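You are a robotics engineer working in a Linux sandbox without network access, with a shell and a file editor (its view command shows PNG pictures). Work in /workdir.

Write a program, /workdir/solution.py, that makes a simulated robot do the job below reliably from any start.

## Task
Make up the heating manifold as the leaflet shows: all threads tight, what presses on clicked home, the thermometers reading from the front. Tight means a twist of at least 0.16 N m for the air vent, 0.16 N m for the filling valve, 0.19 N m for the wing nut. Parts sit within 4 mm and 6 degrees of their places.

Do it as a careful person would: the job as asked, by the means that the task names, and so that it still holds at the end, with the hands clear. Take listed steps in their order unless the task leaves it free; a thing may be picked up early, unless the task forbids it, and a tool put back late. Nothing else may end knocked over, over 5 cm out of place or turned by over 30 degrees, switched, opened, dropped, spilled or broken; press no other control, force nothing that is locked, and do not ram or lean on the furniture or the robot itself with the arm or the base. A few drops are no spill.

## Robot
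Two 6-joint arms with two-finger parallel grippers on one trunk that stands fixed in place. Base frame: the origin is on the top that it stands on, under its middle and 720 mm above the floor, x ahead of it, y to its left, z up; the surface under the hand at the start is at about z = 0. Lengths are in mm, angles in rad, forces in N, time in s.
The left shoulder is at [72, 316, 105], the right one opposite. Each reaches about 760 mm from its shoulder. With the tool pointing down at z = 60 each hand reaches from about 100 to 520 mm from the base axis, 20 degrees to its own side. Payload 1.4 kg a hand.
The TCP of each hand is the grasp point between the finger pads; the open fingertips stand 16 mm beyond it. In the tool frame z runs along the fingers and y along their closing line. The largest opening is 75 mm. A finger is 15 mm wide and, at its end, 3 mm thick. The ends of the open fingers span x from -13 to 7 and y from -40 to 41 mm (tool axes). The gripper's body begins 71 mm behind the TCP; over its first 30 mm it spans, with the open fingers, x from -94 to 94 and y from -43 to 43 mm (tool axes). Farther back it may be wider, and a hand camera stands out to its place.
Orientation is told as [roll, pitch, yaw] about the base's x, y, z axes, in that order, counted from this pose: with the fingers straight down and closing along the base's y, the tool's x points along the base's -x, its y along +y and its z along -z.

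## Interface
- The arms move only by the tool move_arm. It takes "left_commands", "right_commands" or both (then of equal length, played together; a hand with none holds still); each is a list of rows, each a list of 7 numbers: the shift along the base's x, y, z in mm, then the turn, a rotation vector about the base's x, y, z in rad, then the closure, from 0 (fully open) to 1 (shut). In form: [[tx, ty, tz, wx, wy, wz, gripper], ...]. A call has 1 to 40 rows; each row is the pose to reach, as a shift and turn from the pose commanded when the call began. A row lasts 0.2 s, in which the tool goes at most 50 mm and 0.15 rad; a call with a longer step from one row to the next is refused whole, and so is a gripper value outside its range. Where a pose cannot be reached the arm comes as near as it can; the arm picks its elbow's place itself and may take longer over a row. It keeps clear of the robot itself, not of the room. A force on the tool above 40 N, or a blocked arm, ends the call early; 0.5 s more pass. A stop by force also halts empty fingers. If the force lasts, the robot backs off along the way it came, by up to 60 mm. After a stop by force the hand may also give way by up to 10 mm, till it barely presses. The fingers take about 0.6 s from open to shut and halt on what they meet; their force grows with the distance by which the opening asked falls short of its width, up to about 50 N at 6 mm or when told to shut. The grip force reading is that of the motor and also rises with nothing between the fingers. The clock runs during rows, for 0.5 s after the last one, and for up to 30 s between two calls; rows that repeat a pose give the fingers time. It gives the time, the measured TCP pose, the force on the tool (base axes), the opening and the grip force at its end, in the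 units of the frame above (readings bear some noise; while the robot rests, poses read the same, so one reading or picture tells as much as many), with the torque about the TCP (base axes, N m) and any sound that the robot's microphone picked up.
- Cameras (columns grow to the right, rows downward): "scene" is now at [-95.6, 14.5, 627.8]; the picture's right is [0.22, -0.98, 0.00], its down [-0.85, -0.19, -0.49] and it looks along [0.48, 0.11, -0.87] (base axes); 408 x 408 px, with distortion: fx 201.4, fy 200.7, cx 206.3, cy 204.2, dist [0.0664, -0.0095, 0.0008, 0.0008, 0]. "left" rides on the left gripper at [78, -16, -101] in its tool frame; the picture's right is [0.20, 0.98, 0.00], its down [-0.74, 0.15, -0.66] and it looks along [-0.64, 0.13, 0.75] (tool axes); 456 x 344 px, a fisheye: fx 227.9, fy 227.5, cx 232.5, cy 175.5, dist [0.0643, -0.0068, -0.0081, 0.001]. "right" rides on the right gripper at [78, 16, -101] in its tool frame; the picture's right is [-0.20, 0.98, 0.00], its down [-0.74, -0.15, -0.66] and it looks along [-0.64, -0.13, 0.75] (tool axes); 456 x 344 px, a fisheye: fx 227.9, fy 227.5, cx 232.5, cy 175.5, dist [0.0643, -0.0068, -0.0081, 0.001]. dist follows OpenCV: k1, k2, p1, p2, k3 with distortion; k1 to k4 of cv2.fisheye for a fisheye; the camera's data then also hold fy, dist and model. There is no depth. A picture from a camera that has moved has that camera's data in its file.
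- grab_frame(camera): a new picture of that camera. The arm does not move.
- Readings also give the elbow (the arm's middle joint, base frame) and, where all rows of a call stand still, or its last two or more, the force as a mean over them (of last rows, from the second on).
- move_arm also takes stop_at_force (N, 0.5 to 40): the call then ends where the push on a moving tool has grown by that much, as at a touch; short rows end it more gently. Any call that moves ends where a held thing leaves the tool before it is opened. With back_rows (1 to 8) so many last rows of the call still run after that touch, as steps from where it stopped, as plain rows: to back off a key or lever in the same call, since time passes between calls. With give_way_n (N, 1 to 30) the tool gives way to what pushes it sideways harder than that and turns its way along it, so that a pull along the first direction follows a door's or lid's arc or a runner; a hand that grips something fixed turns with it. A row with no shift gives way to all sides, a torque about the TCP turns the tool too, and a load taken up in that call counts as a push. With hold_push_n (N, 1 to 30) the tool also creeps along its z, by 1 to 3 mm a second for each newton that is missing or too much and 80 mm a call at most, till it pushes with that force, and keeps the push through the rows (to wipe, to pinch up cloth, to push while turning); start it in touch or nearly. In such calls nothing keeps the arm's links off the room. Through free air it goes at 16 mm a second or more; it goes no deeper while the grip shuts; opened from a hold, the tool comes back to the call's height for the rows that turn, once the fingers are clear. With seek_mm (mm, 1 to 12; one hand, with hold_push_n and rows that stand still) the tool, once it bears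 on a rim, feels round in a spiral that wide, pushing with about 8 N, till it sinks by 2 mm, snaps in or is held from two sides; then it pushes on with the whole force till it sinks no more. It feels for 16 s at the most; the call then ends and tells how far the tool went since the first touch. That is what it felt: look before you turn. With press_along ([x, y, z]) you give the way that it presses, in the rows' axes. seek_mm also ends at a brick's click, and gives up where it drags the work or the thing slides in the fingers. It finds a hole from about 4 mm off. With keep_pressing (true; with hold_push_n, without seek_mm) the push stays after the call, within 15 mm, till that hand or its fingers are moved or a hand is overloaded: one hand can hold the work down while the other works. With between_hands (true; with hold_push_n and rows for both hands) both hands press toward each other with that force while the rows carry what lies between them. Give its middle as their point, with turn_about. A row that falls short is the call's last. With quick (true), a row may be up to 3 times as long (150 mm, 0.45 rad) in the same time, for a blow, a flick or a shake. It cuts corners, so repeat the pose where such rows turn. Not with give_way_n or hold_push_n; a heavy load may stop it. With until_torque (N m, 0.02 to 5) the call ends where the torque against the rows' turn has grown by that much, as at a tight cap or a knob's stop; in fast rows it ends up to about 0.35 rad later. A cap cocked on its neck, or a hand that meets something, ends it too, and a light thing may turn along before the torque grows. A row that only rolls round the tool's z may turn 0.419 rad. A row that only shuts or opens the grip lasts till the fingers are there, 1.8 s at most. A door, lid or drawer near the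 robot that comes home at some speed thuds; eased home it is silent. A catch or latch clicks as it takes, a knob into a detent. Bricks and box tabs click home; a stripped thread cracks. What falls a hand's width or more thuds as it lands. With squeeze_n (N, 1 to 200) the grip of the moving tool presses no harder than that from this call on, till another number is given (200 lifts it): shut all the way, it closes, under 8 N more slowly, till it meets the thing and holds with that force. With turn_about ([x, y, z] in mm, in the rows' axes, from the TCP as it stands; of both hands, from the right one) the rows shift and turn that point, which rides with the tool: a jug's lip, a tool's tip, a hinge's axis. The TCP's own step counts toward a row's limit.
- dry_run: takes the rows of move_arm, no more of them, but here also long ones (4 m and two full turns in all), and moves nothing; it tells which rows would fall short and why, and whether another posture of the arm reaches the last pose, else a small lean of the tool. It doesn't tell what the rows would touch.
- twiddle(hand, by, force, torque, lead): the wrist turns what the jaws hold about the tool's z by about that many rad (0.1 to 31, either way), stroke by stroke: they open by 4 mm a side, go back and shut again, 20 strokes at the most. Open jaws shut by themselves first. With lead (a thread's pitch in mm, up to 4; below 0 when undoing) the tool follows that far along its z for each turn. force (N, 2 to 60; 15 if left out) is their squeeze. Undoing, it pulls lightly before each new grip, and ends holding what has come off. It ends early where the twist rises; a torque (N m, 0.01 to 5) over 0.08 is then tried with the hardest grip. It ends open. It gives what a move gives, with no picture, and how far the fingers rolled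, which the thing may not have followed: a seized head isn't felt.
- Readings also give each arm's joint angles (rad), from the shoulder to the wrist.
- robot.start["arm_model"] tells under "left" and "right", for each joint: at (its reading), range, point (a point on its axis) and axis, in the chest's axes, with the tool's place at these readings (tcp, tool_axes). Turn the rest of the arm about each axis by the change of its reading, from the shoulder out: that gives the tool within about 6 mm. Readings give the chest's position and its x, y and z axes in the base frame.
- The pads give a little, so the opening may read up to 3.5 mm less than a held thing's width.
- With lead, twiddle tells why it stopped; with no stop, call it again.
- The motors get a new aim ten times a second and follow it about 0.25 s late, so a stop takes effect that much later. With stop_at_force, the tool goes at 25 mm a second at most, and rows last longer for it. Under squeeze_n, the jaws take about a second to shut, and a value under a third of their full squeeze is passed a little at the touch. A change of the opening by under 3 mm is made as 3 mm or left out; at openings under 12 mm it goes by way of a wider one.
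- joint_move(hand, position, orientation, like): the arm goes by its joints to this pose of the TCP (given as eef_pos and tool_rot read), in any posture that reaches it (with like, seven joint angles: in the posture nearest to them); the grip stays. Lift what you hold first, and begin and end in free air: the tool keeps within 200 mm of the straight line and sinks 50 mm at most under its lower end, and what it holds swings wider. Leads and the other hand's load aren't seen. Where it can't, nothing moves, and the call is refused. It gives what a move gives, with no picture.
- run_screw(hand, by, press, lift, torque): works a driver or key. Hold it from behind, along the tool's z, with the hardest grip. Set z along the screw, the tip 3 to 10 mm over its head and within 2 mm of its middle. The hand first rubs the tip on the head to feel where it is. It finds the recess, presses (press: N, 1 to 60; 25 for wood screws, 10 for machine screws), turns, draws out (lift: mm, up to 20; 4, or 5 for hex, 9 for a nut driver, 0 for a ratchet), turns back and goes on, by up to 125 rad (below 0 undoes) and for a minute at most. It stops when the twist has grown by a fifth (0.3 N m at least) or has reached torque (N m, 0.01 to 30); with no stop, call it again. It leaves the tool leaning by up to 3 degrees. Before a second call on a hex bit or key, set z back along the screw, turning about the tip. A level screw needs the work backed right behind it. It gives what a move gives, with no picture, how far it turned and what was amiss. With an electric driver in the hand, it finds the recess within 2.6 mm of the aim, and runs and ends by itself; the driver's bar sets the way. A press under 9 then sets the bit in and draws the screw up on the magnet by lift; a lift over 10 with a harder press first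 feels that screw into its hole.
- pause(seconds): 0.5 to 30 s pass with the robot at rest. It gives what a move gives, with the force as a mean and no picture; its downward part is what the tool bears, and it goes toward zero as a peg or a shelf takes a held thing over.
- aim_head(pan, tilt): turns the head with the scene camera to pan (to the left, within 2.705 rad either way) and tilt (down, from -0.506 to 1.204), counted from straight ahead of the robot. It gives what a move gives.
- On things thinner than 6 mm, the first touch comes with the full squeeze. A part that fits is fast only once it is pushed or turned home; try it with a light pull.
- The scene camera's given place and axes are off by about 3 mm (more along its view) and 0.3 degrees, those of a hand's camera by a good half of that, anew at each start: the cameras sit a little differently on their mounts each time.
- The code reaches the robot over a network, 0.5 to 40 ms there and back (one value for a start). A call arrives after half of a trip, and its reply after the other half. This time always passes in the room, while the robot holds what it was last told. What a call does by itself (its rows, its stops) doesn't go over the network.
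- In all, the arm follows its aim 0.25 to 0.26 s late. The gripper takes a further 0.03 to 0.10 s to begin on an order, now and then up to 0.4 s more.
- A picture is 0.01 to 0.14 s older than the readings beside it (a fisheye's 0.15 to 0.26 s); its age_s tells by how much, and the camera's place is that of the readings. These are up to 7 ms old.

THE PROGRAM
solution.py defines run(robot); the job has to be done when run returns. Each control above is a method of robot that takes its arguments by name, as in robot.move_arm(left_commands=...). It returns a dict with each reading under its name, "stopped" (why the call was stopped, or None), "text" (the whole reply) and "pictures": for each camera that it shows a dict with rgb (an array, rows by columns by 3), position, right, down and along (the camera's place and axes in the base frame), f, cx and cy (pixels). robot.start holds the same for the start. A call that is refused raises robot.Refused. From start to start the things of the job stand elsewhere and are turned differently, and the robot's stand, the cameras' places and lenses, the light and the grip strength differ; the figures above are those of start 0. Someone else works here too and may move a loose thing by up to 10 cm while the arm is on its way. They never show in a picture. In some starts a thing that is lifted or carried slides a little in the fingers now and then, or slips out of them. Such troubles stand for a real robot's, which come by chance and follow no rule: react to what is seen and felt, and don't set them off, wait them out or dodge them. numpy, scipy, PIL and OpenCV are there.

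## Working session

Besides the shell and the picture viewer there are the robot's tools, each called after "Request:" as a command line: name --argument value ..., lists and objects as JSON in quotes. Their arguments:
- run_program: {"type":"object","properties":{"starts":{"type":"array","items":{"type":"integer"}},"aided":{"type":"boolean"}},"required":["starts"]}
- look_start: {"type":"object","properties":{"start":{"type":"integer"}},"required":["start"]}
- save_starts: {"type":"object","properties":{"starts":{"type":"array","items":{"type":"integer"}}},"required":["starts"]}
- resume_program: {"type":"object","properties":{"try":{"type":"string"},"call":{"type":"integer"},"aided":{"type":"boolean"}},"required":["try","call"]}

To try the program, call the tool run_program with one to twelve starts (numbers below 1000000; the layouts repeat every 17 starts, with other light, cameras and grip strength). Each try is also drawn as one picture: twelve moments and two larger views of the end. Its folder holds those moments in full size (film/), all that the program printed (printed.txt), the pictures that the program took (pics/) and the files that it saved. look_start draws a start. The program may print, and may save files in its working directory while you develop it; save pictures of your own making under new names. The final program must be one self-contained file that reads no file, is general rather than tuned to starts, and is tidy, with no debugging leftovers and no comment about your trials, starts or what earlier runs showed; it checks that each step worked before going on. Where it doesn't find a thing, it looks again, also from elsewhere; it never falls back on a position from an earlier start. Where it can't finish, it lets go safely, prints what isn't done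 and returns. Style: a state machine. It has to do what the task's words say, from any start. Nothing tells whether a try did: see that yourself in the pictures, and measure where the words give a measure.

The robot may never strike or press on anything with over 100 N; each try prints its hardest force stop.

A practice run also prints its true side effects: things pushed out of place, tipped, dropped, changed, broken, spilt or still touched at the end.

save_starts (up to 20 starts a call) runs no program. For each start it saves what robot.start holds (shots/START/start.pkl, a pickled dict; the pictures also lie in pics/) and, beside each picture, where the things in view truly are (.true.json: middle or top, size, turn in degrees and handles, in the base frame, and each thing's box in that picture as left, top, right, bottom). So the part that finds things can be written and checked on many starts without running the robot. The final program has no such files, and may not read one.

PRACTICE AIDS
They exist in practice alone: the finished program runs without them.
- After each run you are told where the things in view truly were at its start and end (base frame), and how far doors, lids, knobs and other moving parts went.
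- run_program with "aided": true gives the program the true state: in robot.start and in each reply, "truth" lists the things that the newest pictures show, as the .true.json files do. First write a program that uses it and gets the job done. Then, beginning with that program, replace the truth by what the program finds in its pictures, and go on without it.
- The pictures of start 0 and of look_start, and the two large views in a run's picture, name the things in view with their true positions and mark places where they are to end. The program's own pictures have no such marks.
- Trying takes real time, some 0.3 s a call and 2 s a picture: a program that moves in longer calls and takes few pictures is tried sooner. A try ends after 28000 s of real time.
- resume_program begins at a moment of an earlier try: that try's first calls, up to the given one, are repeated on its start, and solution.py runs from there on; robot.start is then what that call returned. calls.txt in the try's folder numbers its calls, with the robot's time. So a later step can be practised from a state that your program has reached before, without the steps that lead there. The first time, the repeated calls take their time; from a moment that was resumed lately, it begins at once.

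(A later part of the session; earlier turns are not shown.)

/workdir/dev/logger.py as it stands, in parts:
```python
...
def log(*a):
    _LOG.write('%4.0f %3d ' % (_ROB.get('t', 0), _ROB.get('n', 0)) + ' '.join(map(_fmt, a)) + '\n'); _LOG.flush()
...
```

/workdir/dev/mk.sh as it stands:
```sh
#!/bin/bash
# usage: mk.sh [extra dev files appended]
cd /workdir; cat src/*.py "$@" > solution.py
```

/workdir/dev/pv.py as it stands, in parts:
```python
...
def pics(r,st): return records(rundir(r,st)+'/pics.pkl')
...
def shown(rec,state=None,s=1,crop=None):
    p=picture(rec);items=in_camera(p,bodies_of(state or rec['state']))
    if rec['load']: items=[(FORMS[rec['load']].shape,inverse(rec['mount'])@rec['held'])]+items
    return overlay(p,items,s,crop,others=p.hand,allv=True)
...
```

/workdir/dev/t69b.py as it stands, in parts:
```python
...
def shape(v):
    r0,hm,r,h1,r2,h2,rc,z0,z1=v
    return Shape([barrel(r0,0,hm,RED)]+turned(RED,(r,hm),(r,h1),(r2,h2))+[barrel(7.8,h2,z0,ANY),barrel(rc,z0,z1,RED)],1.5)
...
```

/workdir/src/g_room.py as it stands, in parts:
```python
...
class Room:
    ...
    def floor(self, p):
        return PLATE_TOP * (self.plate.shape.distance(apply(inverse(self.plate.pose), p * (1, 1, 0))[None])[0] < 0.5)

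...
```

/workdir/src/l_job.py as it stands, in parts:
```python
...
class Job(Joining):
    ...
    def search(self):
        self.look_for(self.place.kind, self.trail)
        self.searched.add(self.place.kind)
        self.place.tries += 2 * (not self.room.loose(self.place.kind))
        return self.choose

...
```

```bash
cd /workdir; for s in 68 69 70 72 74 75 76 79 82 84; do echo "== $s $(grep END runs/022_start$s/log.txt | cut -c1-90)"; grep TROUBLE runs/022_start$s/log.txt | sed 's/^ *[0-9]* *[0-9]* TROUBLE //; s/(stopped in row [0-9]* ([a-z]* hand): /(/' | cut -c1-75 | sort | uniq -c | sort -rn | head -7; done; (dev/mk.sh dev/logger.py; timeout 550 python3 dev/fake.py 0 > /tmp/f0.txt 2>&1; tail -3 /tmp/f0.txt | cut -c1-300)
```

```text
== 68 4071 2889 END ['flow meter 4'] setbacks 7 cpu 481 rss 309
      2 the left arm was stopped (the held thing left the tool; the commanded pose 
      2 the flow meter lies otherwise than thought
      1 the red thermometer lies otherwise than thought
      1 the flow meter is not where it was
      1 the blue thermometer does not snap home
== 69 3542 2582 END [] setbacks 1 cpu 607 rss 323
      1 the fingers did not close on the wing nut as they should
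== 70 4255 2771 END [] setbacks 6 cpu 660 rss 339
      2 the filling valve does not go onto its place
      2 the actuator is not where it was
      1 the wing nut is not where it was
      1 the left arm was stopped (the held thing left the tool; the commanded pose 
== 72 3307 2275 END [] setbacks 5 cpu 510 rss 325
      2 the hand does not get down to the wing nut
      1 the wing nut lies otherwise than thought
      1 the wing nut is not where it was
      1 the fingers did not close on the wing nut as they should
== 74 3307 2222 END [] setbacks 2 cpu 479 rss 296
      1 the hand does not get down to the wing nut
      1 the actuator lies otherwise than thought
== 75 3497 2629 END [] setbacks 10 cpu 506 rss 318
      2 the right arm was stopped (the held thing left the tool; the commanded pose
      2 the hand does not get down to the wing nut
      1 there is no room to set the wing nut down
      1 the wing nut lies otherwise than thought
      1 the red thermometer lies otherwise than thought
      1 the hand does not get down to the air vent
      1 the flow meter lies otherwise than thought
== 76 3274 2215 END [] setbacks 2 cpu 432 rss 333
      1 the wing nut lies otherwise than thought
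      1 the red thermometer does not snap home
== 79 3662 4168 END [] setbacks 34 cpu 633 rss 329
     14 the right arm has no clear way
     13 the left arm has no clear way
      2 the left arm was stopped (it fell short)
      1 the wing nut lies otherwise than thought
      1 the right arm was stopped (the arm was blocked (arm near the robot's body);
      1 the right arm was stopped (it fell short)
      1 the fingers did not close on the wing nut as they should
== 82 3779 2623 END [] setbacks 3 cpu 573 rss 330
      1 the wing nut is not where it was
      1 the red thermometer lies otherwise than thought
      1 the fingers did not close on the wing nut as they should
== 84 3952 2505 END [] setbacks 2 cpu 633 rss 316
      1 the wing nut does not go onto its place
      1 the red thermometer lies otherwise than thought
   FAKE: took red thermometer off 0.3
   FAKE: let go red thermometer at [ 55. 160.  61.] tilt 0.01 yaw 0.53
done: red thermometer
```

```bash
cd /workdir; grep -E "EXCEPTION|Error|END|TROUBLE" v/f0/log.txt | cut -c1-160 | head; grep -c DONE v/f0/log.txt; grep -E 'valve' runs/022_start70/log.txt | grep -E 'PLAN|TROUBLE|DONE|grip |set down|seated' | cut -c1-170 | tail -22
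```

```text
 983 699 TROUBLE the wing nut sits on the rim
1012 717 TROUBLE the wing nut sits on the rim
1222 877 TROUBLE the wing nut is not where it was
1377 993 TROUBLE the wing nut lies otherwise than thought
1386 1025 TROUBLE the wing nut lies otherwise than thought
1415 1041 TROUBLE the fingers did not close on the wing nut as they should
1443 1056 TROUBLE the fingers did not close on the wing nut as they should
1465 1094 TROUBLE the fingers did not close on the wing nut as they should
1469 1100 TROUBLE the wing nut lies otherwise than thought
1493 1138 TROUBLE the fingers did not close on the wing nut as they should
15
2915 1908 PLAN filling valve [438 447 13.4] merit 0.773 left cost 8.002276 final False tilt 0.785
2939 1918   grip filling valve above 0.776 off [0.2 -1.7 0.9|-0.019 0.011 0.016] width 28.8 of 30 loose False F 0.24
2953 1927   set down filling valve miss [-0.9 -0.1 -0.0|0.005 0.018 -0.027] above 0.481 F -0.45 lean 0
2956 1949 PLAN filling valve [207 175 20.2] merit 0.779 right cost 0.6286427 final True tilt 0.262
2979 1961   grip filling valve above 0.678 off [-1.6 -1.4 1.2|-0.008 -0.000 -0.005] width 28.2 of 30 loose False F 0.41
3392 2160 TROUBLE the filling valve does not go onto its place
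3667 2330 TROUBLE the filling valve does not go onto its place
3679 2336   set down filling valve miss [2.2 -2.4 -0.0|-0.001 -0.004 -0.015] above -0.374 F -0.37 lean 0
3683 2339 PLAN filling valve [351 -297 16.7] merit 0.799 right cost 0.080956 final True tilt 0.003
3693 2348   grip filling valve above -0.359 off [0.3 -2.0 -0.4|-0.000 -0.001 -0.004] width 28.8 of 30 loose False F -0.01
3902 2481    seated filling valve sup 0.908 n 34.4 off [0.2 1.1 -1.8|-0.003 0.010 -0.263]
3902 2481 DONE filling valve
```

```bash
cd /workdir/dev; awk '$2>=1961 && $2<=2160' ../runs/022_start70/log.txt | grep -E 'lowered|steered' | cut -c1-150 | awk '/lowered/{print prev; print} {prev=$0}' | head -24; awk '$2>=1961 && $2<=2000' ../runs/022_start70/log.txt | grep -E 'hold|SEEN|base' | cut -c1-130| head -16;  python3 - <<'EOF'
from pv import *
P=pics(22,70);print([p['n'] for p in P if 1961<p['n']<2020],[p['n'] for p in P if 2348<p['n']<2400])
EOF
```

```text
2997 1971   steered [0.2 -0.4 -0.0|-0.009 0.018 -0.077] from [1.4 -1.8 -0.0|-0.011 0.017 -0.091] spot [-0 -0] drift [-1.6 0]
3002 1973   lowered [-1.0 2.3 7.7|0.005 -0.001 0.078] F 8.35
3011 1980   steered [-0.191 -0.039 -0 -0.017 -0.003 -0.06] from [0.5 -0.9 -0.0|-0.020 -0.005 -0.078] spot [-0 -0] drift [-0.665 1.05]
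3016 1982   lowered [0.2 2.3 2.6|0.013 0.021 0.063] F 4.87
3032 1992   steered [-0.0 -0.2 -0.0|-0.012 -0.001 -0.038] from [0.9 -2.0 -0.0|-0.017 -0.004 -0.061] spot [-0 -0] drift [0.409 0.999]
3036 1994   lowered [0.5 1.7 2.8|0.012 0.021 0.040] F 3.79
3049 2003   steered [0.0 -0.4 -0.0|-0.013 -0.003 -0.023] from [1.1 -2.5 -0.0|-0.019 -0.007 -0.043] spot [-0 -0] drift [1.13 0.961]
3053 2005   lowered [0.2 1.0 2.7|0.012 0.025 0.026] F 5.06
3064 2013   steered [-0.2 -0.3 -0.0|-0.008 -0.003 -0.010] from [1.1 -3.2 -0.0|-0.020 -0.008 -0.027] spot [-0 -0] drift [1.76 0.948]
3069 2015   lowered [0.9 0.3 8.3|0.003 0.021 0.013] F 9.24
3081 2023   steered [0.0 0.3 -0.0|-0.006 -0.019 -0.006] from [1.3 -0.5 -0.0|-0.006 -0.024 -0.009] spot [-0 -0] drift [1.41 0.981]
3086 2025   lowered [1.0 -0.8 8.1|-0.001 0.033 0.009] F 8.46
3099 2034   steered [-0.2 0.3 -0.0|-0.002 -0.034 -0.021] from [1.5 0.3 -0.0|-0.001 -0.042 -0.007] spot [-0 -0.4] drift [1.03 1.02]
3103 2036   lowered [2.0 -0.6 8.2|-0.002 0.048 0.020] F 8.42
3107 2040   steered [0.121 0.03 -0 0.004 -0.053 -0.021] from [0.121 0.03 -0 0.004 -0.053 -0.021] spot [0.4 -0] drift [0.757 0.919]
3113 2042   lowered [1.8 0.4 7.9|-0.010 0.064 0.023] F 8.71
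3122 2048   steered [0.1 -0.3 -0.0|0.012 -0.070 0.008] from [-0.7 0.2 -0.0|0.008 -0.069 -0.019] spot [0.4 0.4] drift [0.32 0.671]
3127 2050   lowered [-0.1 1.2 8.5|-0.017 0.083 -0.004] F 8.49
3140 2059   steered [0.0 0.4 -0.0|0.014 -0.086 -0.002] from [1.0 1.6 -0.0|0.015 -0.093 0.012] spot [0.4 -0] drift [-0.097 0.794]
3144 2061   lowered [-0.0 0.1 3.6|-0.016 0.103 -0.002] F 5.1
3162 2071   steered [0.3 -0.4 -0.0|0.023 -0.076 -0.206] from [1.1 -1.4 -0.0|0.008 -0.093 -0.001] spot [0.4 -0] drift [0.452 0.838]
3166 2073   lowered [0.7 1.4 8.2|-0.026 0.085 0.209] F 8.18
3176 2079   steered [-0.4 0.2 -0.0|0.020 -0.079 -0.226] from [1.7 1.6 -0.0|0.025 -0.089 -0.200] spot [0.4 -0.8] drift [0.206 1.02]
3180 2081   lowered [1.8 0.9 7.7|-0.023 0.090 0.229] F 7.82
2982 1963    hold filling valve sup 0.983 first 0.983 n 64.3 moved [0.6 -0.2 -0.3|-0.003 -0.006 0.002] w 28.2
2989 1967    hold filling valve sup 0.967 first 0.967 n 57.1 moved [-0.056 0.019 -0.147 -0.003 -0.01 0.001] w 28.2
2989 1967    base sup 0.923 n 63.8 off [-0.2 0.0 0.0|-0.000 -0.001 0.000]
2989 1967    SEEN [-4.6 1.4 31.2|0.030 -0.080 -0.005] h 32.9 view 1.77
2992 1969    hold filling valve sup 0.949 first 0.949 n 56.1 moved [0.094 0.067 -0.079 -0.004 0.001 0.001] w 28.2
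2992 1969    base sup 0.865 n 79.4 off [0.054 0.027 0.109 -0 -0.004 0.001]
2992 1969    SEEN [-1.2 3.6 17.3|0.020 -0.046 0.091] h 20.2 view 1.95
3002 1974    hold filling valve sup 0.917 first 0.917 n 58.4 moved [0.137 -0.019 -0.194 -0.001 -0 -0] w 28.2
3002 1974    base sup 0.918 n 80.6 off [-0.003 0.002 0.129 -0.001 -0.001 0.001]
3002 1974    SEEN [-2.2 1.2 9.0|0.004 -0.002 0.075] h 10.5 view 1.97
3005 1977    hold filling valve sup 0.951 first 0.951 n 56.5 moved [-0.6 0.0 0.2|-0.002 -0.017 -0.000] w 28.2
3005 1977    base sup 0.79 n 73.8 off [0.2 0.0 0.1|-0.001 -0.005 -0.001]
3005 1977    SEEN [1.2 2.3 20.2|0.031 -0.034 0.078] h 21.4 view 1.95
3016 1983    hold filling valve sup 0.933 first 0.933 n 57.6 moved [-0.197 -0.057 0.171 0.002 -0.003 -0.001] w 28.2
3016 1983    base sup 0.85 n 70.9 off [0.1 -0.018 0.14 -0.001 -0.003 0]
3016 1983    SEEN [-0.7 1.8 3.3|0.017 0.024 0.062] h 4.79 view 1.99
[1963, 1967, 1969, 1974, 1977, 1983, 1986, 1995, 1998, 2006, 2009, 2016, 2019] [2350, 2354, 2356, 2362, 2379]
```

```bash
cd /workdir/dev; awk '$2>=1961 && $2<=2340' ../runs/022_start70/log.txt | awk '/lowered/{f=1;F=$NF} /SEEN/{if(f){print $2,$4,$5,$6,$7,$8,"h",$10,"F",F; f=0}}' | head -34; awk '$2>=2348 && $2<=2400' ../runs/022_start70/log.txt | grep -E 'SEEN|lowered|turned' | cut -c1-120 | head; python3 - <<'EOF'
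from pv import *
P={p['n']:p for p in pics(22,70)}
ims=[shown(P[n],s=3,crop=55) for n in (1974,1983,1995,2006,2016,2362)]
h=min(i.shape[0] for i in ims);w=min(i.shape[1] for i in ims);ims=[i[:h,:w] for i in ims]
cv2.imwrite('/workdir/v/a.png',np.vstack([np.hstack(ims[:3]),np.hstack(ims[3:])])[...,::-1])
EOF
```

```text
1974 [-2.2 1.2 9.0|0.004 -0.002 0.075] h 10.5 F 8.35
1983 [-0.7 1.8 3.3|0.017 0.024 0.062] h 4.79 F 4.87
1995 [-0.6 1.7 3.4|0.016 0.027 0.043] h 4.77 F 3.79
2006 [-0.6 1.7 3.4|0.015 0.025 0.026] h 4.75 F 5.06
2016 [0.1 -0.6 9.4|0.004 0.024 0.009] h 8.92 F 9.24
2026 [0.2 -0.8 9.5|0.001 0.038 0.007] h 8.93 F 8.46
2037 [0.8 -0.0 9.3|-0.003 0.050 0.022] h 9.06 F 8.42
2043 [0.8 0.0 9.2|-0.008 0.066 0.020] h 8.96 F 8.71
2051 [-0.4 -1.0 9.8|-0.016 0.087 -0.013] h 9.27 F 8.49
2062 [-1.0 1.7 4.3|-0.008 0.104 0.002] h 5.82 F 5.1
2074 [-0.4 -0.4 9.6|-0.024 0.087 0.201] h 9.54 F 8.18
2082 [0.8 0.5 9.3|-0.023 0.091 0.227] h 9.2 F 7.82
2094 [-1.6 1.4 4.7|-0.023 0.119 0.220] h 6.25 F 5.14
2106 [1.0 1.6 9.1|-0.020 0.108 0.260] h 9.43 F 8.08
2132 [-5.5 -4.7 10.8|-0.060 0.143 0.296] h 11.1 F 9.49
2158 [-4.3 -4.2 10.9|-0.085 0.165 0.319] h 11.2 F 9.78
2172 [-0.2 1.9 3.2|0.020 0.009 0.044] h 4.52 F 4.63
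2182 [-1.7 0.1 9.2|0.013 0.012 -0.010] h 9.69 F 8.71
2190 [-0.6 1.5 3.4|0.013 0.030 0.019] h 4.62 F 3.51
2202 [-0.4 1.5 3.7|0.015 0.025 -0.014] h 4.83 F 4.5
2214 [-0.6 -0.6 9.3|0.007 0.021 -0.050] h 9.04 F 9.22
2222 [-0.3 -0.4 9.3|0.002 0.029 -0.039] h 9.09 F 9.3
2230 [0.8 0.0 9.3|0.001 0.044 -0.013] h 9.08 F 8.85
2241 [0.8 -0.3 9.4|-0.003 0.057 -0.013] h 8.89 F 8.9
2253 [-2.5 1.2 3.3|-0.004 0.086 -0.023] h 4.92 F 2.77
2268 [1.2 0.6 9.3|0.001 0.050 -0.004] h 9.31 F 8.91
2274 [1.1 0.6 9.1|-0.003 0.058 -0.006] h 9.21 F 8.54
2285 [-2.7 1.2 3.2|-0.008 0.090 -0.028] h 4.87 F 2.64
2297 [-0.1 -0.1 9.4|-0.017 0.067 -0.037] h 9.36 F 8.46
2307 [-3.0 1.1 3.2|-0.013 0.094 -0.026] h 4.85 F 2.8
2319 [0.4 -0.2 9.4|-0.019 0.074 -0.036] h 9.17 F 8.02
2328 [-0.9 1.7 4.1|-0.021 0.094 -0.024] h 5.51 F 5.72
3702 2354    SEEN [-2.0 0.7 35.4|0.057 -0.098 -0.026] h 36.4 view 1.89
3706 2356    SEEN [-0.6 2.6 18.1|0.025 -0.040 0.042] h 20 view 2.11
3716 2361   lowered [0.4 1.5 1.8|0.002 0.001 0.025] F 4.12
3716 2362    SEEN [-1.0 1.6 2.3|0.012 0.018 0.024] h 3.68 view 2.17
3738 2379    SEEN [-0.9 -1.1 -0.5|-0.003 0.026 2.113] h 0.462 view -2.01
3738 2379    turned 4.2 above 0.462 tight False
3771 2400    SEEN [-0.4 0.4 0.1|0.021 0.013 -1.674] h -0.101 view -1.82
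3771 2400    turned 8 above -0.101 tight False
```

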